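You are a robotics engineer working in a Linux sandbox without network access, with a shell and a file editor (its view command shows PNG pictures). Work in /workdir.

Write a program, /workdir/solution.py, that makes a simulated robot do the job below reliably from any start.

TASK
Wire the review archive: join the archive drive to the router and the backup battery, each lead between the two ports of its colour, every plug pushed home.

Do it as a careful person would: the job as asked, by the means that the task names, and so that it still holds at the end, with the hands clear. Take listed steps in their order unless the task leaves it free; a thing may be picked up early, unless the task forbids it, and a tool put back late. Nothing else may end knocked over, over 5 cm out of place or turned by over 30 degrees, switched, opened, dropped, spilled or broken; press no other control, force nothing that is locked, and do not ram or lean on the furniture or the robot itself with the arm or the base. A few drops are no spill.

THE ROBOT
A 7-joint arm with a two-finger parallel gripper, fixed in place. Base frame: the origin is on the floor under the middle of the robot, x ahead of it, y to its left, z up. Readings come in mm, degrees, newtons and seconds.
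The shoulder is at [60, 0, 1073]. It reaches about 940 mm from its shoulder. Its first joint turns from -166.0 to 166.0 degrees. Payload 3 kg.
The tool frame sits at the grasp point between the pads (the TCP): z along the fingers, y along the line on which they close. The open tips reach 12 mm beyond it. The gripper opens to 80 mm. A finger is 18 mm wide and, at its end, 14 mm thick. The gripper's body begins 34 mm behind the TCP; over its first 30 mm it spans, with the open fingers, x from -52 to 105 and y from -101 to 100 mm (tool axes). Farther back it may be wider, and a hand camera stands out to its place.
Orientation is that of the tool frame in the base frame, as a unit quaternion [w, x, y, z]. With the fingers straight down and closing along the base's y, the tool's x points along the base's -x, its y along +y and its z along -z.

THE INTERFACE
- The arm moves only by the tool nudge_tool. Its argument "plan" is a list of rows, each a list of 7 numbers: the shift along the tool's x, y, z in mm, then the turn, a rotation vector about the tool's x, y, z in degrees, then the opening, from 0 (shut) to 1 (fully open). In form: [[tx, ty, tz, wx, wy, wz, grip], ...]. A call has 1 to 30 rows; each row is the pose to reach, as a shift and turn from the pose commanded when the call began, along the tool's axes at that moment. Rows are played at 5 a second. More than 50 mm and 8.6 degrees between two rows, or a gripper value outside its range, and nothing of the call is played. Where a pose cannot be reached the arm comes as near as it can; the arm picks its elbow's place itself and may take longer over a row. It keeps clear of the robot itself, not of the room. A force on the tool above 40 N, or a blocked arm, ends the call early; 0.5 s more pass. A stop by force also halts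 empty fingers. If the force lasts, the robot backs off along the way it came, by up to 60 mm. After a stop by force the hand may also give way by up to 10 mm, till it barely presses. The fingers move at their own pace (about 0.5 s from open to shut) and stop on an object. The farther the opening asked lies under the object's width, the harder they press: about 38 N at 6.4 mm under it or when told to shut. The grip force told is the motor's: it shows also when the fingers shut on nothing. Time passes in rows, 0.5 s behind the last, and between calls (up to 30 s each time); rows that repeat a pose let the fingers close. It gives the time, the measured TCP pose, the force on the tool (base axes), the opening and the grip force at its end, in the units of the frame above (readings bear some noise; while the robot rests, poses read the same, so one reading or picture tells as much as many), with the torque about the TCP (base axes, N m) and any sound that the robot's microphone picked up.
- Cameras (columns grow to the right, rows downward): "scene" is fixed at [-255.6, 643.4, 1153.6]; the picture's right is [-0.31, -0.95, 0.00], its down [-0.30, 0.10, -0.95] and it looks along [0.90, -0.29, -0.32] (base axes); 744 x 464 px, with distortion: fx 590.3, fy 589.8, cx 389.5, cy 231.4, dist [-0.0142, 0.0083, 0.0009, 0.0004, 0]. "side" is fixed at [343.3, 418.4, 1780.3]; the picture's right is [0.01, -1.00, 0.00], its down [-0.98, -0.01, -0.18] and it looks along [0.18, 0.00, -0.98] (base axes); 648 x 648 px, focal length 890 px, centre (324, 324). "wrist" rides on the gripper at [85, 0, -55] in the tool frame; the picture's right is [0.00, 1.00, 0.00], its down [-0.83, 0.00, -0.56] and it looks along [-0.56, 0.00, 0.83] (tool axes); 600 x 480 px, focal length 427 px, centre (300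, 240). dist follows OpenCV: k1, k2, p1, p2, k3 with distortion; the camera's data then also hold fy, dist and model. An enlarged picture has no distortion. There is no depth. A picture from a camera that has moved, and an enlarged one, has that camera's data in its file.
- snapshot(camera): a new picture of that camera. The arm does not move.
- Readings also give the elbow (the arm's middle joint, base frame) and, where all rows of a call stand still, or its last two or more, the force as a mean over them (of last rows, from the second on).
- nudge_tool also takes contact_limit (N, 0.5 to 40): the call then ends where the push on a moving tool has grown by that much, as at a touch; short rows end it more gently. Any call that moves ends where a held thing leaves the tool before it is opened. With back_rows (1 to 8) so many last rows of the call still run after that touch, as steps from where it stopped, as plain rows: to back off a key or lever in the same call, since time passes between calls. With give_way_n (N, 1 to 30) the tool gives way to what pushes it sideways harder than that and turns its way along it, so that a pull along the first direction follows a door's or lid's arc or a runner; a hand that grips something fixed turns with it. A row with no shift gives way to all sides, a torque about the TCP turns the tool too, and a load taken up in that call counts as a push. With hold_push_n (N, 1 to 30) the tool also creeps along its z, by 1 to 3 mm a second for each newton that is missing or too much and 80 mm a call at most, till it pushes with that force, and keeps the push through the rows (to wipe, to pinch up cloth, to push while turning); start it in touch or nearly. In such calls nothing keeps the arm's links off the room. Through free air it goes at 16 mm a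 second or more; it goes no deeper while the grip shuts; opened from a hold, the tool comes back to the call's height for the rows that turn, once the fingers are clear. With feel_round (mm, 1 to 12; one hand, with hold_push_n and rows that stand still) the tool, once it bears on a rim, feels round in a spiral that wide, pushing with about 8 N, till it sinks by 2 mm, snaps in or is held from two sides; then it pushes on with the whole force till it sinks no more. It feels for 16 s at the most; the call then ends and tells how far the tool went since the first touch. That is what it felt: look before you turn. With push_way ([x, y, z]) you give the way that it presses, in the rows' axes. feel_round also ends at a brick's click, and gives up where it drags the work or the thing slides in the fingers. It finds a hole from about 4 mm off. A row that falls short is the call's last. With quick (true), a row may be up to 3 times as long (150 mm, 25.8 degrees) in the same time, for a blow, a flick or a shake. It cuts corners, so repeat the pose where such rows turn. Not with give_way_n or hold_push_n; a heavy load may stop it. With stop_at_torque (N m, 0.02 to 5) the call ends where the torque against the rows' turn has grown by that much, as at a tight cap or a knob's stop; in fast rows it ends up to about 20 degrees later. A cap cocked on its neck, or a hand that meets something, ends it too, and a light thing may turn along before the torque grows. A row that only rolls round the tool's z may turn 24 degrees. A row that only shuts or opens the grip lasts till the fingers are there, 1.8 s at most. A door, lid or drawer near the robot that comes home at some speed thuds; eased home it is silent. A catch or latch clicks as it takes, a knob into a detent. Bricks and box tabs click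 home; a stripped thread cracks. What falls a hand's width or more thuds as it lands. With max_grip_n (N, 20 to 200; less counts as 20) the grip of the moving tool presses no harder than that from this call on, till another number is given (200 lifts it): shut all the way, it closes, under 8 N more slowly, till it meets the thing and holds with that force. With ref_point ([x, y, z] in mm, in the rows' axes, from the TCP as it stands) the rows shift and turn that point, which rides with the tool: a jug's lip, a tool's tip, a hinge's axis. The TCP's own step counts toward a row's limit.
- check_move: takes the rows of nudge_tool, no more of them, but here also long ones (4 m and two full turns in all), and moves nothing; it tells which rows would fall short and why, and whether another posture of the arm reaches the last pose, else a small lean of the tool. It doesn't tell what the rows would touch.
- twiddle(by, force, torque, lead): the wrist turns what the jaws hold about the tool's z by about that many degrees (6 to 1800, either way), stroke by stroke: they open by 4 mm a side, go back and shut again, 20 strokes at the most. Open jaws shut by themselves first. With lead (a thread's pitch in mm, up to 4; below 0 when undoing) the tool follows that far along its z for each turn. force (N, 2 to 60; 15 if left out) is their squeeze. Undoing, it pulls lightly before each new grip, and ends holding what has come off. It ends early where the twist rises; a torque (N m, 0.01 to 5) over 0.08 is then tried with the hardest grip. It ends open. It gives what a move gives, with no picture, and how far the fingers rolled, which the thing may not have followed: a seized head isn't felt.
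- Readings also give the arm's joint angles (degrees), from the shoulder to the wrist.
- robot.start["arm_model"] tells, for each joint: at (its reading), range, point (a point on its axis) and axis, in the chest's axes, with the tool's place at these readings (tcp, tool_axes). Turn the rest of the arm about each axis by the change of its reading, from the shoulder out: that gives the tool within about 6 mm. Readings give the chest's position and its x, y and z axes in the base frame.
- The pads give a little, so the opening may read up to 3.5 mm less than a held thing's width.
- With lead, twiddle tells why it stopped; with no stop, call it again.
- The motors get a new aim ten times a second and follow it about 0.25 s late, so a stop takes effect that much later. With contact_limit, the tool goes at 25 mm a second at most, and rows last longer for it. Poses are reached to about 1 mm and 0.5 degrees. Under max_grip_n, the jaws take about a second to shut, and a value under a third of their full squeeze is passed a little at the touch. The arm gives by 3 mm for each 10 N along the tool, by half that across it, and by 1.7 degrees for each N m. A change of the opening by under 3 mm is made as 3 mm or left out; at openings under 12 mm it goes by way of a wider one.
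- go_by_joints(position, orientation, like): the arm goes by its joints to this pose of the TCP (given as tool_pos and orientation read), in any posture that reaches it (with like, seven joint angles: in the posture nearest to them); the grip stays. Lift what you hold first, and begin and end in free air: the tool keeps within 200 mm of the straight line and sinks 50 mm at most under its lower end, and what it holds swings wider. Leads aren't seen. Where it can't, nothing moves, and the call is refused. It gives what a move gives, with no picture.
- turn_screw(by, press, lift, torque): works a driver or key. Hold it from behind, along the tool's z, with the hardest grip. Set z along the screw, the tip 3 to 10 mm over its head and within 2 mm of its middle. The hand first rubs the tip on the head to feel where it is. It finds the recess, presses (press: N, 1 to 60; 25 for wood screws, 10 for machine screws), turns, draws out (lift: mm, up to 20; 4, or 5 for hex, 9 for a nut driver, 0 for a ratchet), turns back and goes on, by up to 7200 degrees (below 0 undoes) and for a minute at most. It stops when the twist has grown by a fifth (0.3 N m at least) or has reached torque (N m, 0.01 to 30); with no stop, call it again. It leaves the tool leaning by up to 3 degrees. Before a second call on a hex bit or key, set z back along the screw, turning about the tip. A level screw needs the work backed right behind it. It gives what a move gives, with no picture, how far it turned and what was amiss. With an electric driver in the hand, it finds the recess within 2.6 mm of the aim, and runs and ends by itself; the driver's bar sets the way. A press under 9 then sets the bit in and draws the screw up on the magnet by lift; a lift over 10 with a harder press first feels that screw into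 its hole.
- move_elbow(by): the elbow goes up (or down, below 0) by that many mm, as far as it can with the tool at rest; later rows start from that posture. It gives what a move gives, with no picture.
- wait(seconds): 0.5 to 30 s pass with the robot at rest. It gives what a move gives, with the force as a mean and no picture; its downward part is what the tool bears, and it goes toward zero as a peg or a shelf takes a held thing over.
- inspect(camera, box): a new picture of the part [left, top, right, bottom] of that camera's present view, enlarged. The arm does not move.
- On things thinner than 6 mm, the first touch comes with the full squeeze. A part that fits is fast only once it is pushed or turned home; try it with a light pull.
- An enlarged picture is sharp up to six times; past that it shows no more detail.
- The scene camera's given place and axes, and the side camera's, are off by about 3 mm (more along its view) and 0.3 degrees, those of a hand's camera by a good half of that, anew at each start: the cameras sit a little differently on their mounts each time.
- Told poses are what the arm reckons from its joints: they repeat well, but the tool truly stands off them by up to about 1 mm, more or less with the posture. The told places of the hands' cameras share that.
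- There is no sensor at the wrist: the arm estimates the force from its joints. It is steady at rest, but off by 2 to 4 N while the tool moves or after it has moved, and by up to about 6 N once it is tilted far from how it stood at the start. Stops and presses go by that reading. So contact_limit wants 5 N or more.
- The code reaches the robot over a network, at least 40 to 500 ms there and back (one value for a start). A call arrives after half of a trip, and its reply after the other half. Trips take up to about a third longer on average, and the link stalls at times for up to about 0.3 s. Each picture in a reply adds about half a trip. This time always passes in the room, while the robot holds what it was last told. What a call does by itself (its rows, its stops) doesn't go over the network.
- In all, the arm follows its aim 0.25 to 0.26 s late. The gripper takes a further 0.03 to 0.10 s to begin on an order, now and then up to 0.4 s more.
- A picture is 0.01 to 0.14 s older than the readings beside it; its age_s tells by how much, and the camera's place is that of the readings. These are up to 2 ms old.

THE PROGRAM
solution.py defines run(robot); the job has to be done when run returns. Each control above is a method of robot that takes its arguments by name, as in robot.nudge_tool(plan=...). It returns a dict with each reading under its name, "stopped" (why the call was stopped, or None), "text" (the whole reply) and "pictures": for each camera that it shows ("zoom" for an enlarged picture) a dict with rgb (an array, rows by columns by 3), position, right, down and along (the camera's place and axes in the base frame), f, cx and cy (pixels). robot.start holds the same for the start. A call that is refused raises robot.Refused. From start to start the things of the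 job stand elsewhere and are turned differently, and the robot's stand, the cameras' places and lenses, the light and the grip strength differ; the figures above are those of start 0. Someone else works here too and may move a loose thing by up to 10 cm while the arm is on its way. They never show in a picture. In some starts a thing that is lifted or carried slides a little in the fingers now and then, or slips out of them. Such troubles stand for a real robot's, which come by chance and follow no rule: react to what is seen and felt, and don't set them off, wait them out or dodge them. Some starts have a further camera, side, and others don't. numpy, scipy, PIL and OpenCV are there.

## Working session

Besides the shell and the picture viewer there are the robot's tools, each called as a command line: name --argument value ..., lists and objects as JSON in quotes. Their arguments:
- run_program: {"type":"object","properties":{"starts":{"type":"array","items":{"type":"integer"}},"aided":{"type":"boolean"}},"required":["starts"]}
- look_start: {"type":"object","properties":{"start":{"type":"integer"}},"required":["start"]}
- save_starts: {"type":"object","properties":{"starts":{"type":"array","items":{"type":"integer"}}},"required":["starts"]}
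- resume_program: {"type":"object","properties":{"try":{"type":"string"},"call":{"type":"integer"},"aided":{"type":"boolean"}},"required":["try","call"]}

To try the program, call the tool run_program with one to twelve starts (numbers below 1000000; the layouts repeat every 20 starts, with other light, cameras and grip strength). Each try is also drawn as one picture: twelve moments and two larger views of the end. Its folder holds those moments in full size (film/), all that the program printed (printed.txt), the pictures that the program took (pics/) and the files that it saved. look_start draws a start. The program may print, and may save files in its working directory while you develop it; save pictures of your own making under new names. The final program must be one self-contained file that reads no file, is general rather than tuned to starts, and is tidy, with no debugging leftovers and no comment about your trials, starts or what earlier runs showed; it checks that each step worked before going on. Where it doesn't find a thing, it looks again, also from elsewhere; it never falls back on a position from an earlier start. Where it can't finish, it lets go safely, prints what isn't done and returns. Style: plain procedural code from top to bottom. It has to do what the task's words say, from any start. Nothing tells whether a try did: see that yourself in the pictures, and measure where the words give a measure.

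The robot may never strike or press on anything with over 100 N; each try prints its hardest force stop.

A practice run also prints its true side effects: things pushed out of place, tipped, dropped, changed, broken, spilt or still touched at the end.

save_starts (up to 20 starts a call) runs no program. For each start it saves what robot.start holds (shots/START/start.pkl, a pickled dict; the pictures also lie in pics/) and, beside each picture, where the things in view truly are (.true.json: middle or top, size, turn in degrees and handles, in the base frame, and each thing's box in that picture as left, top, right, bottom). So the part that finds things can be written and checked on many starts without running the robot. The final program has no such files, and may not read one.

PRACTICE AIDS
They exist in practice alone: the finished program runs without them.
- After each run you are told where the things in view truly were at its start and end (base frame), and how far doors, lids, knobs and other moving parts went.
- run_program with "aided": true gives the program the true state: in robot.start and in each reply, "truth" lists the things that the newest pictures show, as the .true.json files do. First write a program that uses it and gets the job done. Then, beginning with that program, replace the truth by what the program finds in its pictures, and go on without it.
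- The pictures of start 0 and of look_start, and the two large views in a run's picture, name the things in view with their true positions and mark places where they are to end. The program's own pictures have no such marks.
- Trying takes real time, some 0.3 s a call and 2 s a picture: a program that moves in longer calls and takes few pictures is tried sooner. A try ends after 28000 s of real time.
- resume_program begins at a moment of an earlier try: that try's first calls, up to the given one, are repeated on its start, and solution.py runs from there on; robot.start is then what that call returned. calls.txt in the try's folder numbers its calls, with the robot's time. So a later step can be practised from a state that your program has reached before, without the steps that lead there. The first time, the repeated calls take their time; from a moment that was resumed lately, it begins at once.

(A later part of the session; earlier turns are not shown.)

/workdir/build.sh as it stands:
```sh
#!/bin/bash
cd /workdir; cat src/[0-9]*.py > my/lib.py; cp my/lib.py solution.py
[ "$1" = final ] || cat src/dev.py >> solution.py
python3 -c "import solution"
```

```bash
cd /workdir && cat src/40_ports.py src/50_map.py src/55_survey.py
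```

```text
# ---------------------------------------------------------------- finding the ports

def sharp_corners(image, quad):
    """The corners of a coloured square, from straight lines through its four edges."""
    lines = []
    for start, end in zip(quad, np.roll(quad, -1, axis=0)):
        along = unit(end - start)
        normal = np.array([along[1], -along[0]])
        pixels = start + np.linspace(0.18, 0.82, 24)[:, None] * (end - start)
        reach = max(2.0, 0.05 * np.sqrt(cv2.contourArea(quad.astype(np.float32))))
        offsets, _ = edge_offsets(image, pixels, np.tile(normal, (len(pixels), 1)), reach)
        edge = (pixels + offsets[:, None] * normal).astype(np.float32)
        dx, dy, x, y = cv2.fitLine(edge, cv2.DIST_HUBER, 0.5, 0.01, 0.01).ravel()
        lines.append(np.cross([x, y, 1.0], [x + dx, y + dy, 1.0]))
    corners = np.cross(np.roll(lines, 1, axis=0), lines)
    return corners[:, :2] / corners[:, 2:]


def label_corners(port):
    """Top left, top right, bottom right and bottom left, as seen from in front of the port."""
    offsets = np.array([[0, 1, 1], [0, -1, 1], [0, -1, -1], [0, 1, -1]]) * [0.0, *LABEL / 2]
    return port[:3] + offsets @ flat_axes(port[3]).T


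def find_labels(view):
    """The port labels that show whole: (colour, corner pixels, [x, y, z, bearing into the port])."""
    found = []
    size = np.array(view["rgb"].shape[1::-1])
    for colour in (*LEADS, "yellow"):
        mask = colour_mask(view["rgb"], colour).astype(np.uint8)
        contours, links = cv2.findContours(mask, cv2.RETR_CCOMP, cv2.CHAIN_APPROX_NONE)
        image = cv2.GaussianBlur(chroma(view["rgb"], colour), (0, 0), 0.8)
        for contour, link in zip(contours, links[0] if contours else ()):
            area = cv2.contourArea(contour)
            if link[3] >= 0 or link[2] < 0 or area < 200:
                continue
            quad = cv2.approxPolyN(cv2.convexHull(contour).astype(np.float32), 4).reshape(-1, 2).astype(float)
            if len(quad) != 4 or area < 0.9 * cv2.contourArea(quad.astype(np.float32)):
                continue
            if quad.min() < 3 or (size - quad).min() < 4:
                continue
            quad = sharp_corners(image, quad)
            ray = rays(view, quad)
            rise_of = ray[:, 2] / np.linalg.norm(ray[:, :2], axis=1)
            quad = np.roll(quad, -int(np.argmax(rise_of + np.roll(rise_of, -1))), axis=0)
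            ray = rays(view, quad.mean(axis=0))
            guess = [*view["pos"] + ray * view["f"] * LABEL[0] / np.linalg.norm(quad[1] - quad[0]), bearing(ray)]
            fit = least_squares(lambda port: (project(view, label_corners(port)) - quad).ravel(), guess)
            if np.abs(fit.fun).max() < 0.5 + 0.025 * np.sqrt(area):
                found.append((colour, quad, fit.x))
    return found


def note_labels(ports, view):
    """Add the view's labels to the ports that they belong to, or as new ports."""
    for colour, quad, guess in find_labels(view):
        same = [port for port in ports if port["colour"] == colour and np.linalg.norm(
            project(view, port["pos"]) - quad.mean(axis=0)) < 1.3 * np.linalg.norm(quad[1] - quad[0])]
        if same:
            same[0]["seen"].append((view, quad))
        else:
            ports.append({"colour": colour, "pos": guess[:3], "yaw": guess[3], "seen": [(view, quad)]})


def adjust_ports(ports, mount_slack, height=None):
    """Fit all ports, and the camera's mount, to all that was seen of them; returns the mount."""
    def misfit(values):
        errors = [values[:6] / mount_slack]
        for port, place in zip(ports, values[6:].reshape(-1, 4)):
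            for view, quad in port["seen"]:
                error = (project(remounted(view, values[:6]), label_corners(place)) - quad).ravel()
                outward = unit((quad - quad.mean(axis=0)).ravel())  # blur changes the size, so trust it less
                errors.append((error - 0.8 * (error @ outward) * outward) / (0.12 + 0.0004 * view["f"]))
        if height is not None:
            errors.append((values[8::4] - height) / 0.5)
        return np.concatenate(errors)

    guess = np.concatenate([np.zeros(6)] + [[*port["pos"], port["yaw"]] for port in ports])
    values = least_squares(misfit, guess, loss="soft_l1", x_scale="jac", max_nfev=25).x
    for port, place in zip(ports, values[6:].reshape(-1, 4)):
        port["pos"], port["yaw"] = place[:3], place[3]
    return values[:6]


def all_ports_seen(ports):
    return all(sum(port["colour"] == colour for port in ports) >= 2 for colour in LEADS)


def work_place(job):
    """Roughly where the coloured things are, from the fixed camera."""
    view = as_view(job["robot"].snapshot(camera="scene")["pictures"]["scene"])
    pos = job["aim"][0]
    rows, columns = np.nonzero(colour_mask(view["rgb"], "green") | colour_mask(view["rgb"], "blue"))
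    pixels = np.column_stack([columns, rows]) if len(rows) > 30 else view["centre"][None]
    return np.median(at_height(view, pixels, pos[2] - 300.0), axis=0)


def spot_ports(job):
    """Look along the desk from well above until two ports of each colour have shown."""
    ports = []
    middle = work_place(job)
    azimuth, distance = bearing(middle), np.linalg.norm(middle[:2])
    for swing, nearer in ((0, 0), (15, 0), (-15, 0), (0, 90), (30, 40), (-30, 40), (0, -90), (50, 0), (-50, 0)):
        ahead = level(azimuth + swing)
        pos = ahead * np.clip(distance - 190.0 + nearer, 380.0, 640.0) + UP * (middle[2] + 220.0)
        swing_to(job, pos, hand_axes(azimuth + swing, 10.0))
        note_labels(ports, snapshot(job))
        if swing < 0 and all_ports_seen(ports):
            break
    if ports:
        adjust_ports(ports, np.full(6, 1e-3))
    return ports


def survey_ports(job):
    """Measure every port from close by, in the posture that will plug it; True if all are there."""
    ports = spot_ports(job)
    if not ports:
        return False
    across = level(np.median([port["yaw"] for port in ports]) - 90.0)
    height = np.median([port["pos"][2] for port in ports])
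    ports = sorted((port for port in ports if abs(port["pos"][2] - height) < 30.0), key=lambda p: p["pos"] @ across)
    for port in ports:
        for skew in (0.0, -40.0, 40.0) if port is ports[len(ports) // 2] else (0.0,):
            pos = port["pos"] - (85.0 + abs(skew) / 3) * level(port["yaw"] + skew) + UP * (height + 55.0 - port["pos"][2])
            axes = hand_axes(port["yaw"] + skew, 18.0)
            travel(job, [(np.array([pos[0], pos[1], job["aim"][0][2]]), axes), (pos, axes)])
            view = snapshot(job)
            note_labels(ports, view)
            if port["colour"] in LEADS:
                note_labels(ports, enlarged(job, view, project(view, port["pos"]), 150))
        adjust_ports(ports, np.full(6, 1e-3))
    job["ports"] = sorted((port for port in ports if len(port["seen"]) > 1), key=lambda p: p["pos"] @ across)
    settle_ports(job)
    return all_ports_seen(job["ports"])


def settle_ports(job, desk=None):
    """Fit the ports and the camera's mount, to the desk's height if that is known, and lay out the row."""
    ports = job["ports"]
    slack = np.array([1.5, 1.5, 2.5, 0.2, 0.2, 0.2])
    job["mount"] = adjust_ports(ports, slack, None if desk is None else desk + PORT_HEIGHT)
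    middle = np.mean([port["pos"] for port in ports], axis=0)
    job["desk"] = middle[2] - PORT_HEIGHT if desk is None else desk
    job["yaw"] = float(np.mean([port["yaw"] for port in ports]))
    job["origin"], job["row"] = np.array([middle[0], middle[1], job["desk"]]), flat_axes(job["yaw"] + 90.0)


# ---------------------------------------------------------------- mapping the desk
# Row coordinates: x to the left along the devices, y out from their fronts, z up from the desk.

def from_row(job, x, y, z):
    return job["origin"] + np.stack(np.broadcast_arrays(x, y, z), axis=-1) @ job["row"].T


def in_row(job, points):
    return (points - job["origin"]) @ job["row"]


def disc(diameter):
    return cv2.getStructuringElement(cv2.MORPH_ELLIPSE, (diameter, diameter))


def with_masks(view):
    """The view with a mask for each colour, carried on beneath cords of the other colours."""
    masks = {colour: colour_mask(view["rgb"], colour).astype(np.uint8) for colour in (*LEADS, "yellow")}
    for colour in LEADS:
        others = cv2.dilate(np.max([masks[other] for other in LEADS if other != colour], axis=0), disc(5))
        masks[colour] |= cv2.morphologyEx(masks[colour], cv2.MORPH_CLOSE, disc(11)) & others
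        masks[colour + " wide"] = cv2.dilate(masks[colour], disc(7))
    return {**view, "masks": masks}


def filled(job, mask, points):
    """Which of the points fall on this mask in every view of the desk that has them in sight."""
    seen, solid = np.zeros(points.shape[:-1], bool), np.ones(points.shape[:-1], bool)
    for view in job["views"]:
        pixels = np.round(project(view, points)).astype(int)
        clipped = np.clip(pixels, 0, np.array(view["rgb"].shape[1::-1]) - 1)
        inside = (pixels == clipped).all(axis=-1)
        solid &= ~inside | (view["masks"][mask][clipped[..., 1], clipped[..., 0]] > 0)
        seen |= inside
    return seen & solid


def grid(*ranges):
    """All points of a block; each range is (from, to, number of points)."""
    return np.stack(np.meshgrid(*[np.linspace(*span) for span in ranges]), axis=-1).reshape(-1, 3)


def loose_plugs(job, colour):
    """The plugs of this colour that lie on the desk: the body's middle, and axes with x to the tip."""
    x, y = np.meshgrid(np.arange(-DESK_REACH, DESK_REACH), np.arange(0.0, DESK_DEPTH + 60.0))
    outline = filled(job, colour, from_row(job, x, y, 8.0)).astype(np.uint8)
    bodies = cv2.morphologyEx(outline, cv2.MORPH_OPEN, disc(11))
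    plugs = []
    for contour in cv2.findContours(bodies, cv2.RETR_EXTERNAL, cv2.CHAIN_APPROX_NONE)[0]:
        area = cv2.contourArea(contour)
        middle = contour.reshape(-1, 2).mean(axis=0)
        if area < 220.0 or middle[1] < 7.0:
            continue
        pos = from_row(job, middle[0] - DESK_REACH, middle[1], BODY[2] / 2)
        yaws = np.arange(0.0, 360.0, 4.0)
        scores = np.array([plug_likeness(job, colour, pos, flat_axes(yaw)) for yaw in yaws])
        yaw = yaws[np.argmax(scores + np.roll(scores, 1) + np.roll(scores, -1))]
        plugs.append({"colour": colour, "pos": pos, "axes": flat_axes(yaw), "score": scores.max()})
    return sorted(plugs, key=lambda plug: -plug["score"])[:2]


def plug_likeness(job, colour, pos, axes):
    """High where a body and a sleeve of this colour show in this pose, with none of it beside or ahead."""
    parts = ((1.0, grid((-12, 12, 13), (-7, 7, 8), (0, 0, 1))), (0.5, grid((-24, -15, 10), (-2, 2, 3), (0, 0, 1))),
             (-0.5, grid((-12, 12, 13), (-11, 11, 2), (0, 0, 1))), (-0.5, grid((17, 24, 8), (-6, 6, 5), (0, 0, 1))))
    return sum(weight * filled(job, colour, pos + points @ axes.T).mean() for weight, points in parts)


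# ---------------------------------------------------------------- measuring a plug

def outline_points(view, pos, axes):
    """Points on the body's edges that form its outline in the view, with their outward normals there."""
    half = BODY / 2 - BODY_ROUNDING
    corners = grid(*[(-size, size, 2) for size in half])
    pixels = project(view, pos + corners @ axes.T)
    order = cv2.convexHull(pixels.astype(np.float32), returnPoints=False).ravel()
    points, normals = [], []
    for start, end in zip(order, np.roll(order, -1)):
        along = pixels[end] - pixels[start]
        count = int(np.ceil(12 * np.linalg.norm(along) / np.ptp(pixels, axis=0).max()))
        for share in (np.arange(count) + 1.0) / (count + 1):
            points.append(corners[start] + share * (corners[end] - corners[start]))
            normals.append(unit([along[1], -along[0]]))
    return np.array(points), np.array(normals)


def fit_plug(views, colour, pos, axes, slack, reaches=(4.0, 2.5, 1.2)):
    """Fit the body to its coloured outline. slack: how far it may be off along and about its own axes.

    Returns its middle, its axes and the share of the outline that fits in the worst of the views.
    """
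    images = [cv2.GaussianBlur(chroma(view["rgb"], colour), (0, 0), 0.6 * view["f"] / 427.0) for view in views]

    def posed(values):
        return pos + axes @ values[:3], axes @ turned(values[3:])

    def gaps(values, view, points, normals, edge):
        middle, frame = posed(values)
        places = middle + points @ frame.T
        scale = view["f"] / ((places - view["pos"]) @ view["axes"][:, 2])
        return ((project(view, places) - edge) * normals).sum(axis=1) / scale + BODY_ROUNDING

    values = np.zeros(6)
    for reach in reaches:
        edges, counts = [], []
        for view, image in zip(views, images):
            middle, frame = posed(values)
            points, normals = outline_points(view, middle, frame)
            scale = view["f"] / np.linalg.norm(middle - view["pos"])
            pixels = project(view, middle + points @ frame.T) + BODY_ROUNDING * scale * normals
            offsets, _ = edge_offsets(image, pixels, normals, max(2.0, reach * scale))
            edge = pixels + offsets[:, None] * normals
            inner, outer = (sample(image, edge + side * max(1.5, 0.8 * scale) * normals) for side in (-1, 1))
            clear = (inner > 10.0) & (outer < 0.55 * inner)
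            edges.append((view, points[clear], normals[clear], edge[clear]))
            counts.append(len(points))
        values = least_squares(
            lambda v: np.concatenate([v / slack / 2] + [gaps(v, *edge) / (0.25 * reach) for edge in edges]),
            values, loss="cauchy", max_nfev=20).x
    shares = [np.sum(np.abs(gaps(values, *edge)) < 0.8) / count for edge, count in zip(edges, counts)]
    return *posed(values), min(shares)


# ---------------------------------------------------------------- the state of the desk

def cord_points(job):
    """Points along the leads, by colour: each coloured pixel at the height where the views agree best."""
    heights = np.arange(2.0, 66.0, 3.0)
    frame = np.float32([[0, 0], [400, 0], [400, 300], [0, 300]])
    images = [np.dstack([view["masks"][colour] for colour in LEADS]).astype(np.float32) for view in job["views"]]
    found = {colour: [] for colour in LEADS}
    for view, image in zip(job["views"], images):
        rows, columns, kinds = np.nonzero(image * (np.indices(image.shape[:2]).sum(axis=0) % 2)[..., None])
        overlaps = []
        for height in heights:
            places = at_height(view, frame, job["desk"] + height)
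            warps = [cv2.warpPerspective(picture, cv2.getPerspectiveTransform(
                np.float32(project(other, places)), frame), image.shape[1::-1], borderValue=(0.5, 0.5, 0.5))
                for other, picture in zip(job["views"], images) if other is not view]
            overlaps.append(cv2.blur(image * sum(warps), (11, 11))[rows, columns, kinds] * (1.0 - 0.002 * height))
        height = heights[np.argmax(overlaps, axis=0)]
        height[height < 7.0] = CORD / 2
        points = at_height(view, np.column_stack([columns, rows]), job["desk"] + height[:, None])
        x, y, _ = in_row(job, points).T
        wanted = (np.abs(x) < DESK_REACH) & (y > 8.0) & (y < DESK_DEPTH + 60.0)
        for kind, colour in enumerate(LEADS):
            mine = points[wanted & (kinds == kind)]
            found[colour].append(mine[filled(job, colour + " wide", mine)])
    return {colour: np.concatenate(parts) for colour, parts in found.items()}


def plug_points(plug):
    """Points that fill a plug's body and tip."""
    half = BODY / 2
    points = grid((-half[0], half[0] + TIP[plug["colour"]], 14), (-half[1], half[1], 6), (-half[2], half[2], 5))
    return plug["pos"] + points @ plug["axes"].T


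def seated_plug(port, gap=0.0):
    """The plug as it sits in the port, with this gap between its body and the device."""
    axes = flat_axes(port["yaw"])
    return {"colour": port["colour"], "pos": port["pos"] - (BODY[0] / 2 + gap) * axes[:, 0], "axes": axes}


def plug_in_port(job, port):
    """The plug that sticks in the port, with its gap, or None."""
    plug = seated_plug(port, 3.0)
    if filled(job, port["colour"], plug["pos"] + grid((-9, -3, 4), (-5, 5, 5), (0, 0, 1)) @ plug["axes"].T).mean() < 0.6:
        return None
    pos, _, _ = fit_plug(in_sight(job["views"], plug["pos"]), port["colour"], plug["pos"], plug["axes"],
                         np.array([5.0, 0.5, 0.5, 0.5, 0.5, 0.5]), reaches=(5.0, 3.0, 2.0))
    gap = (port["pos"] - pos) @ plug["axes"][:, 0] - BODY[0] / 2
    return {**seated_plug(port, gap), "gap": gap}


def in_sight(views, point):
    return [view for view in views
            if (np.abs(project(view, point) - view["centre"]) < np.array(view["rgb"].shape[1::-1]) / 2 - 20).all()]


def firm_points(job):
    """Points on all that the hand must keep off: the devices, their brackets, seated plugs and ornaments."""
    places = np.sort(in_row(job, np.array([port["pos"] for port in job["ports"]]))[:, 0])
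    beyond = np.where(np.diff(places)[[0, -1]] < 85.0, 40.0, 110.0)  # a device has two ports at least
    span = (places[0] - beyond[0], places[-1] + beyond[1], 125)
    devices = np.concatenate([grid(span, (0, 0, 1), (0, BOX_HEIGHT, 20)), grid(span, (-60, 0, 8), (BOX_HEIGHT,) * 2 + (1,)),
                              grid(span, (0, 20, 4), (7, 7, 1))])
    space = from_row(job, *grid((-DESK_REACH, DESK_REACH, 150), (-40, DESK_DEPTH, 42), (8, 120, 15)).T)
    seated = [plug_points(port["plug"]) for port in job["ports"] if port.get("plug")]
    return np.concatenate([from_row(job, *devices.T), space[filled(job, "yellow", space)], *seated])


def map_desk(job, shift=0.0):
    """Look at the desk from three places above it, and note plugs, cords and obstacles."""
    set_opening(job, 4.0)
    side = np.sign(in_row(job, job["aim"][0])[0] + 0.5)
    job["views"] = []
    for x, y, tilt in ((170.0 * side, 220.0, -15.0), (0.0, 420.0, 6.0), (-170.0 * side, 220.0, -15.0)):
        axes = hand_axes(job["yaw"], tilt)
        swing_to(job, from_row(job, x + shift, y + abs(shift) / 2, 470.0) - axes @ CAMERA, axes)
        job["views"].append(with_masks(snapshot(job)))
    read_map(job)


def read_map(job):
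    for port in job["ports"]:
        port["plug"] = plug_in_port(job, port) if port["colour"] in LEADS else None
    job["plugs"] = [plug for colour in LEADS for plug in loose_plugs(job, colour)[:len(empty_ports(job, colour))]]
    job["cords"] = cord_points(job)
    job["firm"] = firm_points(job)


def empty_ports(job, colour):
    return [port for port in job["ports"] if port["colour"] == colour and not port["plug"]]


def feel_desk(job):
    """Touch a free spot of the desk, and fit the ports and the camera's mount to its true height."""
    spots = from_row(job, *grid((-200, 200, 21), (110, 210, 11), (0, 0, 1)).T)
    things = np.concatenate(list(job["cords"].values()))
    spot = spots[np.argmax([np.linalg.norm((things - spot)[:, :2], axis=1).min(initial=60.0) for spot in spots])]
    axes = hand_axes(job["yaw"], 15.0)
    swing_to(job, spot + UP * 250.0, axes)
    move(job, spot + UP * 60.0, opening=4.0)
    clear = move(job, spot + UP * (tip_depth(axes) + 7.0), step=5.0, contact_limit=8.0)
    if clear and not move(job, spot + UP * (tip_depth(axes) - 8.0), step=1.0, contact_limit=6.0):
        settle_ports(job, job["reply"]["tool_pos"][2] - tip_depth(axes))
```

```bash
cd /workdir && cat src/60_plan.py
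```

```text
# ---------------------------------------------------------------- choosing what to do

def tip_depth(axes):
    """How far the lowest edge of the fingers lies under the TCP."""
    return float(np.abs(axes[2]) @ [9.0, 0.0, 12.0])


def hand_blocks(opening):
    """Fingers with the space between them, then body, plug housing and camera: [low, high] in the tool frame."""
    half = opening / 2
    return np.array([[[-9, -half - 15, -10], [9, half + 15, 12]], [[-10, -half - 26, -34], [10, half + 26, -10]],
                     [[-21, -102, -110], [21, 102, -34]], [[-54, -22, -110], [-21, 22, -44]],
                     [[21, -16, -110], [108, 16, -62]], [[84, -15, -62], [102, 15, -50]]])


def room(points, pos, axes, blocks, lifts=(0.0,)):
    """The least distance between the points and these parts of the hand, also when it is lifted so far."""
    near = points[np.linalg.norm((points - pos)[:, :2], axis=1) < np.abs(blocks).max() + 60.0]
    local = np.concatenate([(near - pos - UP * lift) @ axes for lift in lifts])[:, None]
    outside = np.maximum(np.maximum(blocks[:, 0] - local, local - blocks[:, 1]), 0.0)
    return float(np.sqrt((outside ** 2).sum(axis=-1).min(initial=1e4)))


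def loose_points(job, but=None):
    """Points on the cords and the loose plugs, all but this plug and the first bit of its cord."""
    parts = [plug_points(plug) for plug in job["plugs"] if plug is not but]
    for colour, points in job["cords"].items():
        if but and colour == but["colour"]:
            local = (points - but["pos"]) @ but["axes"]
            points = points[(np.abs(local[:, 0]) > 40.0) | (np.abs(local[:, 1]) > 15.0)]
        parts.append(points)
    return np.concatenate(parts)


def wrist_roll(pos, yaw):
    """About the angle of the last joint, with the hand there and turned to this bearing."""
    return wrap(bearing(pos - SHOULDER) - yaw + 45.0) - 45.0


def in_reach(pos, axes):
    wrist = pos - 215.0 * axes[:, 2]
    return np.linalg.norm(wrist - SHOULDER) < 790.0 and -200.0 < wrist_roll(pos, hand_yaw(axes)) < 112.0


def grip_pose(plug, grip):
    """The TCP's place and axes for this grip on the plug."""
    ahead = plug["axes"][:, 0]
    axes = hand_axes(bearing(ahead), grip["tilt"])
    return plug["pos"] - grip["back"] * ahead + UP * (tip_depth(axes) + grip["low"] - BODY[2] / 2), axes


def find_grip(job, plug, others, margin=5.0):
    """The best way to take the plug that keeps the hand off all else, or None."""
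    for tilt in (15.0, 23.0):
        for low, back, opening in ((2.2, 5.0, 34.0), (2.2, 5.0, 26.0), (5.0, 5.0, 32.0), (5.0, 5.0, 25.0),
                                   (2.2, 9.0, 26.0), (5.0, 9.0, 25.0)):
            grip = {"tilt": tilt, "low": low, "back": back, "opening": opening}
            pos, axes = grip_pose(plug, grip)
            blocks = hand_blocks(opening)
            if not in_reach(pos, axes) or room(job["firm"], pos, axes, blocks) < margin:
                break
            if room(others, pos, axes, blocks[:2], np.arange(0.0, 50.0, 12.0)) > 2.5:
                return grip
    return None


def sweep_length(job, plug):
    """How far the plug has to come out from the devices to be gripped with room to spare."""
    for length in np.arange(20.0, 130.0, 6.0):
        if find_grip(job, {**plug, "pos": plug["pos"] + length * job["row"][:, 1]}, np.zeros((0, 3)), margin=16.0):
            return length
    return 130.0


def find_sweep(job, plug):
    """A stroke of the fingertips behind the plug, or behind its cord, that draws it away from the devices."""
    things, blocks, out = loose_points(job), hand_blocks(4.0), job["row"][:, 1]
    cord = job["cords"][plug["colour"]]
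    cord = cord[cord[:, 2] < job["desk"] + 4.0]
    distance = np.linalg.norm(cord - plug["pos"], axis=1)
    holds = [(plug["pos"] - 9.0 * plug["axes"][:, 0], 3.0)]
    for reach in np.arange(32.0, 180.0, 12.0):
        if np.any(np.abs(distance - reach) < 3.0):
            holds.append((np.median(cord[np.abs(distance - reach) < 3.0], axis=0), 0.3))
    length = sweep_length(job, plug)
    for point, low in holds:
        for tilt in (8.0, 15.0, 21.0, 26.0):
            axes = hand_axes(job["yaw"], tilt)
            for behind in np.arange(10.0, 42.0, 2.0):
                pos = point - behind * out + UP * (job["desk"] + low + tip_depth(axes) - point[2])
                if room(things, pos, axes, blocks[:2], np.arange(0.0, 50.0, 12.0)) > 2.5:
                    stroke = min(length + (5.0 if low > 1.0 else 25.0), 140.0 - in_row(job, pos)[1])
                    if stroke > 15.0 and room(job["firm"], pos, axes, blocks) > 4.0 and in_reach(pos, axes):
                        return {"pos": pos, "axes": axes, "stroke": stroke * out}
                    break
    return None


def port_places(job, colour):
    return [in_row(job, port["pos"])[0] for port in job["ports"] if port["colour"] == colour]


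def free_ends(job, colour):
    """The lead's loose plugs, from left to right."""
    return sorted((plug for plug in job["plugs"] if plug["colour"] == colour), key=lambda p: -in_row(job, p["pos"])[0])


def in_the_way(job, colour, other):
    """Whether the lead lies where the other one has yet to make its arch."""
    def within(points, side, out):
        x, y, _ = in_row(job, points).T
        return np.sum((x > min(places) - side) & (x < max(places) + side) & (y < ARCH + out))

    places = port_places(job, other)
    plugs = np.array([plug["pos"] for plug in free_ends(job, colour)]).reshape(-1, 3)
    return bool(empty_ports(job, other)) and (within(job["cords"][colour], 25.0, 8.0) > 30 or within(plugs, 45.0, 25.0) > 0)


def laying_out(job, order):
    """The (plug, place) moves that part the leads: the last to the front, the middle right, the first left."""
    first, middle, last = order
    ends = {colour: free_ends(job, colour) for colour in order}
    moves = []
    if len(ends[last]) == 2 and (in_the_way(job, last, first) or in_the_way(job, last, middle)):
        for plug, mate in sorted([ends[last], ends[last][::-1]], key=lambda pair: in_row(job, pair[0]["pos"])[1]):
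            (x, y, _), (mate_x, mate_y, _) = in_row(job, plug["pos"]), in_row(job, mate["pos"])
            length = max(np.hypot(x - mate_x, y - mate_y) + 10.0, 350.0)
            if y < OUTER_LANE - 15.0:
                along = np.sign(x - mate_x) * np.sqrt(length ** 2 - (OUTER_LANE - mate_y) ** 2)
                moves.append((plug, mate, from_row(job, mate_x + along, OUTER_LANE, 0.0)))
    if len(ends[middle]) == 2 and in_the_way(job, middle, first):
        moves.append((*ends[middle][::-1], from_row(job, min(port_places(job, middle)) - 240.0, 155.0, 0.0)))
    if len(ends[first]) == 2 and in_row(job, ends[first][1]["pos"])[0] < min(port_places(job, first)) - 40.0:
        moves.append((*ends[first], from_row(job, max(port_places(job, first)) + 240.0, 160.0, 0.0)))
    return [move for move in moves if np.linalg.norm(move[0]["pos"] - move[2]) > 15.0]


def pluggings(job, colour):
    """The lead's (plug, port) pairs, left to left; first the one that leaves the least slack."""
    plugs, ports = free_ends(job, colour), empty_ports(job, colour)
    if len(plugs) == 1 and len(ports) == 2:
        on_left = in_row(job, plugs[0]["pos"])[0] > np.median(in_row(job, job["cords"][colour])[:, 0])
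        ports = ports[:1] if on_left else ports[1:]
    pairs = list(zip(plugs, ports))
    return sorted(pairs, key=lambda pair: -max(np.linalg.norm(plug["pos"] - pair[1]["pos"]) * (plug is not pair[0])
                                               for plug in plugs))
```

```bash
cd /workdir && cat src/70_act.py src/dev.py
```

```text
# ---------------------------------------------------------------- handling the plugs

def lift_off(job):
    """Rise gently. Where an arch catches the fingers, sink again and rise a little nearer to the devices."""
    pos = job["aim"][0]
    for nearer in (0.0, 15.0, 30.0):
        foot = pos - nearer * job["row"][:, 1]
        if nearer:
            travel(job, [(pos + UP * 5.0, job["aim"][1]), (foot + UP * 5.0, job["aim"][1])], step=5.0, contact_limit=7.0)
        if pos[2] > job["desk"] + 180.0 or move(job, [*foot[:2], job["desk"] + 185.0], step=10.0, contact_limit=7.0):
            return rise(job, job["desk"] + 240.0)
    return False


def sweep(job, stroke):
    """Set the fingertips down behind a lead and draw them along the desk; True if nothing stopped them."""
    pos, axes = stroke["pos"], stroke["axes"]
    swing_to(job, pos + UP * 240.0, axes)
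    if not (move(job, pos + UP * 115.0, opening=4.0) and move(job, pos + UP * 18.0, step=5.0, contact_limit=8.0)
            and move(job, pos, step=2.0, contact_limit=7.0)):
        return False
    done = move(job, pos + stroke["stroke"], step=5.0, contact_limit=10.0)
    move(job, pos + 0.8 * (job["aim"][0] - pos) + UP * 2.0, step=5.0)
    return done


def grip_plug(job, plug, grip):
    """Measure the plug from close by and take it; returns its middle and axes in the tool frame, or None."""
    pos, axes = grip_pose(plug, grip)
    swing_to(job, pos + UP * 240.0, axes)
    views = []
    for height, options in ((130.0, {}), (45.0, {"step": 5.0, "contact_limit": 8.0})):
        if not move(job, pos + UP * height, opening=grip["opening"], **options):
            return None
        views.append(snapshot(job))
        middle, frame, share = fit_plug(views, plug["colour"], plug["pos"], plug["axes"],
                                        np.array([4.0, 4.0, 3.0, 10.0, 5.0, 8.0]))
        if share < 0.5:
            return None
    if abs(middle[2] - job["desk"] - BODY[2] / 2) < 1.5:
        middle[2] = job["desk"] + BODY[2] / 2
    pos, axes = grip_pose({"pos": middle, "axes": frame}, grip)
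    if not (move(job, pos + UP * 20.0, axes, step=5.0, contact_limit=8.0) and move(job, pos, step=2.0, contact_limit=7.0)):
        return None
    if abs(set_opening(job, 0.0) - HELD_WIDTH) > 1.3:
        set_opening(job, grip["opening"])
        return None
    return (middle - pos) @ axes * [1.0, 0.0, 1.0], axes.T @ flat_axes(hand_yaw(axes))


def holding(job):
    return abs(job["reply"]["opening"] - HELD_WIDTH) < 1.5


def carry(job, pos, axes):
    """Lift the held plug clear of everything and bring it over the place, turning the wrist the way it can."""
    start, start_axes = job["aim"]
    first, last = (np.array([*place[:2], job["desk"] + 113.0]) for place in (start, pos))
    yaws = [bearing(place - SHOULDER) - wrist_roll(place, hand_yaw(frame))
            for place, frame in ((start, start_axes), (pos, axes))]
    halfway = turned(UP * (yaws[1] - yaws[0]) / 2) @ start_axes
    return travel(job, [(first, start_axes), ((first + last) / 2, halfway), (last, axes)], step=12.0, contact_limit=10.0)


def measure_held(job, colour, held):
    """How the plug sits between the fingers now, or None if it doesn't show there."""
    pos, axes = measured_pose(job["reply"])
    view = snapshot(job)
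    view = enlarged(job, view, project(view, pos + axes @ held[0]), 220)
    middle, frame, share = fit_plug([view], colour, pos + axes @ held[0], axes @ held[1],
                                    np.array([2.0, 1.5, 3.0, 0.5, 4.0, 0.5]), reaches=(4.0, 2.0, 1.0, 0.6))
    if share < 0.45:
        return None
    frame = axes.T @ frame
    pitch = turn_of(held[1].T @ frame)[1]
    return (middle - pos) @ axes, held[1] @ turned([0.0, pitch, 0.0])


def plugging_pose(port, held, gap):
    """The TCP's place and axes that put the held plug in line with the port, its body this far from it."""
    plug = seated_plug(port, gap)
    axes = plug["axes"] @ held[1].T
    return plug["pos"] - axes @ held[0], axes


def gap_now(job, port, held):
    pos, axes = measured_pose(job["reply"])
    return (port["pos"] - pos - axes @ held[0]) @ level(port["yaw"]) - BODY[0] / 2


def push_home(job, port, held):
    """Push a plug whose tip has entered the port until it snaps in and bears on the device."""
    snapped = False
    for gap in (-1.0, -3.0, -4.5, -6.0):
        move(job, *plugging_pose(port, held, gap), step=1.0, contact_limit=34.0)
        snapped |= "snap" in job["reply"]["text"] or "click" in job["reply"]["text"]
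        if snapped and gap < -2.0 or job["reply"]["stopped"]:
            break
    return snapped


def enter_port(job, port, held):
    """Bring the tip into the port with little force; True if it went in."""
    tip = TIP[port["colour"]]
    if not travel(job, [plugging_pose(port, held, gap) for gap in (30.0, tip + 4.0)], step=5.0, contact_limit=9.0):
        return False
    move(job, *plugging_pose(port, held, tip - 4.0), step=1.0, contact_limit=7.0)
    return holding(job) and gap_now(job, port, held) < tip - 2.2


def let_go(job, opening):
    """Open the fingers and draw them up off the plug."""
    set_opening(job, opening)
    pos, axes = job["aim"]
    move(job, pos - 25.0 * axes[:, 2], step=5.0, contact_limit=8.0)


def lay_down(job, held, place, yaw):
    """Lay the held plug on the desk at this place, pointing along the bearing; True if it got there."""
    axes = flat_axes(yaw) @ held[1].T
    pos = place + UP * (BODY[2] / 2 + 4.5) - axes @ held[0]
    there = carry(job, pos, axes)
    if job["reply"]["opening"] > 2.0:
        move(job, [*job["aim"][0][:2], pos[2]], step=4.0, contact_limit=7.0)
        let_go(job, 26.0)
    return there


def lay_out(job, plug, grip, mate, place):
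    """Take the plug and lay it at the place, drawing its lead after it."""
    held = grip_plug(job, plug, grip)
    return held is not None and lay_down(job, held, place, bearing(place - mate["pos"]))


def connect(job, plug, grip, port):
    """Take the plug and push it home in the port; True if it snapped in. Else it goes back to where it lay."""
    held = grip_plug(job, plug, grip)
    if held is None:
        return False
    for _ in range(3):
        seen = measure_held(job, plug["colour"], held) if carry(job, *plugging_pose(port, held, 33.0)) else None
        if seen is None or not holding(job):
            break
        held = seen
        if enter_port(job, port, held) and push_home(job, port, held):
            let_go(job, 32.0)
            return True
        move(job, job["aim"][0] - level(port["yaw"]) * (30.0 - gap_now(job, port, held)), step=4.0)
    lay_down(job, held, plug["pos"] - UP * BODY[2] / 2, bearing(plug["axes"][:, 0]))
    return False


# ---------------------------------------------------------------- the job

def take_a_step(job):
    """Do the most pressing thing that can be done; False if there is none."""
    order = sorted(LEADS, key=lambda colour: -np.mean(port_places(job, colour)))
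    pairs = {colour: pluggings(job, colour) for colour in order}
    steps = [(lay_out, plug, (mate, place)) for plug, mate, place in laying_out(job, order)]
    steps += [(None, pairs[colour][0][0], ()) for colour in order if len(pairs[colour]) == 2]
    steps += [(connect, plug, (port,)) for colour in order for plug, port in pairs[colour]]
    for action, plug, arguments in steps:
        if job["tries"][action, plug["colour"]] >= (3 if action is lay_out else 6):
            continue
        grip = find_grip(job, plug, loose_points(job, but=plug))
        if grip and action:
            job["tries"][action, plug["colour"]] += 1
            action(job, plug, grip, *arguments)
            return True
        hemmed_in = not grip and not find_grip(job, plug, np.zeros((0, 3)))
        stroke = hemmed_in and job["tries"][sweep, plug["colour"]] < 7 and find_sweep(job, plug)
        if stroke:
            job["tries"][sweep, plug["colour"]] += 1
            sweep(job, stroke)
            return True
    return False


def run(robot):
    job = {"robot": robot, "aim": measured_pose(robot.start), "reply": robot.start, "grip": 1.0,
           "mount": np.zeros(6), "tries": Counter()}
    if not survey_ports(job):
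        print("Not done: two ports of each colour were not found, so no lead is connected.")
        return
    rise(job, job["desk"] + 240.0)
    map_desk(job)
    feel_desk(job)
    while lift_off(job):
        map_desk(job)
        if not take_a_step(job):
            break
    for colour in LEADS:
        if empty_ports(job, colour):
            print(f"Not done: {len(empty_ports(job, colour))} of the {colour} ports have no plug.")


# ======== development logging
import pickle as _pk, time as _tm
_G={'n':0}
def _uv(job,p):
    q=in_row(job,np.asarray(p,float)); return '(%d,%d,%.0f)'%(-q[0],q[1],q[2])
def _pl(job,p): return p['colour'][0]+_uv(job,p['pos'])+'%d'%wrap(bearing(p['axes'][:,0])-job['yaw'])
def _log(*a):
    print(*a,file=open('log.txt','a'))
def _wrap(name,after):
    f=globals()[name]
    def g(*a,**k):
        r=f(*a,**k); after(r,*a,**k); return r
    globals()[name]=g
def _map(r,job):
    _G['n']+=1
    _log('MAP',_G['n'],'t=%.0f'%job['reply']['time'],' '.join(_pl(job,p) for p in job['plugs']),'| in:',' '.join('%s%.1f'%(p['colour'][0],p['plug']['gap']) for p in job['ports'] if p['plug']))
    _pk.dump({k:([{a:b for a,b in p.items() if a!='seen'} for p in v] if k=='ports' else [{a:b for a,b in p.items() if a!='masks'} for p in v] if k=='views' else v) for k,v in job.items() if k not in('robot','reply','firm','cords','tries')},open('map%02d.pkl'%_G['n'],'wb'))
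def _read(r,job,reply):
    t=reply['text'];h=[l for l in t.split('\n') if l.startswith('heard') or 'out of reach' in l]
    if reply['stopped'] or h: _log('     !',_uv(job,reply['tool_pos']) if 'origin' in job else '','t=%.0f'%reply['time'],'F',reply['ft_force'],'op',reply['opening'],str(reply['stopped'])[:75],[x[:110] for x in h])
def _held(r): return None if r is None else '%s pitch %.1f'%(r[0].round(1),turn_of(hand_axes(0,0)@r[1])[1])
def _fit(r,views,colour,pos,axes,slack,**k):
    if slack[0]!=5 and (r[2]<0.7 or slack[0]==2 or len(views)==2): _log('     fit',len(views),((r[0]-pos)@axes).round(1),turn_of(axes.T@r[1]).round(1),'%.2f'%r[2])
_wrap('read_map',_map);_wrap('take_reading',_read);_wrap('fit_plug',_fit)
_wrap('settle_ports',lambda r,job,desk=None:_log('mount',job['mount'].round(2),'desk %.1f'%job['desk'],'yaw %.1f'%job['yaw'],'z',[round(p['pos'][2],1) for p in job['ports']],'y',[round(in_row(job,p['pos'])[1],1) for p in job['ports']]))
_wrap('sweep',lambda r,job,s:_log('  SWEEP',_uv(job,s['pos']),'tilt %.0f'%np.degrees(np.arccos(-s['axes'][2,2])),'to',_uv(job,s['pos']+s['stroke']),r))
_wrap('grip_plug',lambda r,job,p,g:_log('  GRIP',_pl(job,p),list(g.values()),'op',job['reply']['opening'],_held(r)))
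_wrap('measure_held',lambda r,job,c,h:_log('  HELD',_held(r),'op',job['reply']['opening']))
_wrap('enter_port',lambda r,job,p,h,*a:_log('  ENTER',r,'gap %.1f'%gap_now(job,p,h),'F',job['reply']['ft_force']))
_wrap('push_home',lambda r,job,p,h:_log('  PUSH',r,'gap %.1f'%gap_now(job,p,h),'F %.0f'%np.linalg.norm(job['reply']['ft_force']),'t=%.0f'%job['reply']['time']))
_wrap('lay_down',lambda r,job,h,p,y:_log('  LAY',_uv(job,p),'%d'%wrap(y-job['yaw']),r))
_wrap('lift_off',lambda r,job:r or _log('  LIFT FAILED'))
def _truth(job,c):
    t=[t for t in job['robot'].snapshot(camera='wrist').get('truth',[]) if t['name']==c+' plug']
    if not t: return
    pos,axes=measured_pose(job['reply']);t=min(t,key=lambda t:np.linalg.norm(t['centre']-pos))
    _log('     truth',((t['centre']-level(t['yaw']+90)*(TIP[c]-SLEEVE)/2-pos)@axes).round(1),'tilt',t['tilt'],t['foot_top_z'],'hand tilt %.1f'%np.degrees(np.arccos(-axes[2,2])))
_wrap('measure_held',lambda r,job,c,h:'truth' in job['robot'].start and _truth(job,c))
np.set_printoptions(precision=2,suppress=True,linewidth=200,legacy='1.25')
```

```bash
cd /workdir && ./build.sh && ls runs | tail -5
```

```text
010_start15
010_start16
010_start17
010_start18
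010_start19
```

run_program --starts '[5]' --aided true

```text
start 5: the program ran to its end; ended at 1426 s after 704 calls; force stops 0; side effects: ar green lead a on the floor; ar green lead b on the floor; picture: runs/011_start5/film.png
truly, at the start (base frame, mm): blue lead middle [470.0, 457.0, 743.0]; blue plug middle [323.0, 547.0, 746.0], turned 59.0 degrees; blue plug middle [618.0, 368.0, 746.0], turned -121.0 degrees; green lead middle [576.0, 291.0, 743.0]; green plug middle [451.0, 435.0, 746.0], turned 41.0 degrees; green plug middle [699.0, 146.0, 746.0], turned -139.0 degrees; red lead middle [403.0, 425.0, 743.0]; red plug middle [261.0, 553.0, 746.0], turned 47.0 degrees; red plug middle [542.0, 295.0, 746.0], turned -133.0 degrees; medium star middle [363.0, 712.0, 779.0], turned -45.0 degrees; large star middle [319.0, 756.0, 790.0], turned -45.0 degrees
truly, at the end (base frame, mm): blue lead middle [482.0, 475.0, 771.0]; blue plug middle [508.0, 579.0, 788.0], turned -45.0 degrees; blue plug middle [586.0, 501.0, 788.0], turned -45.0 degrees; green lead middle [435.0, 328.0, 3.0]; green plug middle [371.0, 189.0, 7.0], turned -168.0 degrees; green plug middle [595.0, 339.0, 6.0], turned -113.0 degrees; red lead middle [629.0, 261.0, 755.0]; red plug middle [462.0, 333.0, 746.0], turned 54.0 degrees; red plug middle [797.0, 287.0, 788.0], turned -45.0 degrees
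Not done: 2 of the green ports have no plug.
Not done: 1 of the red ports have no plug.
```

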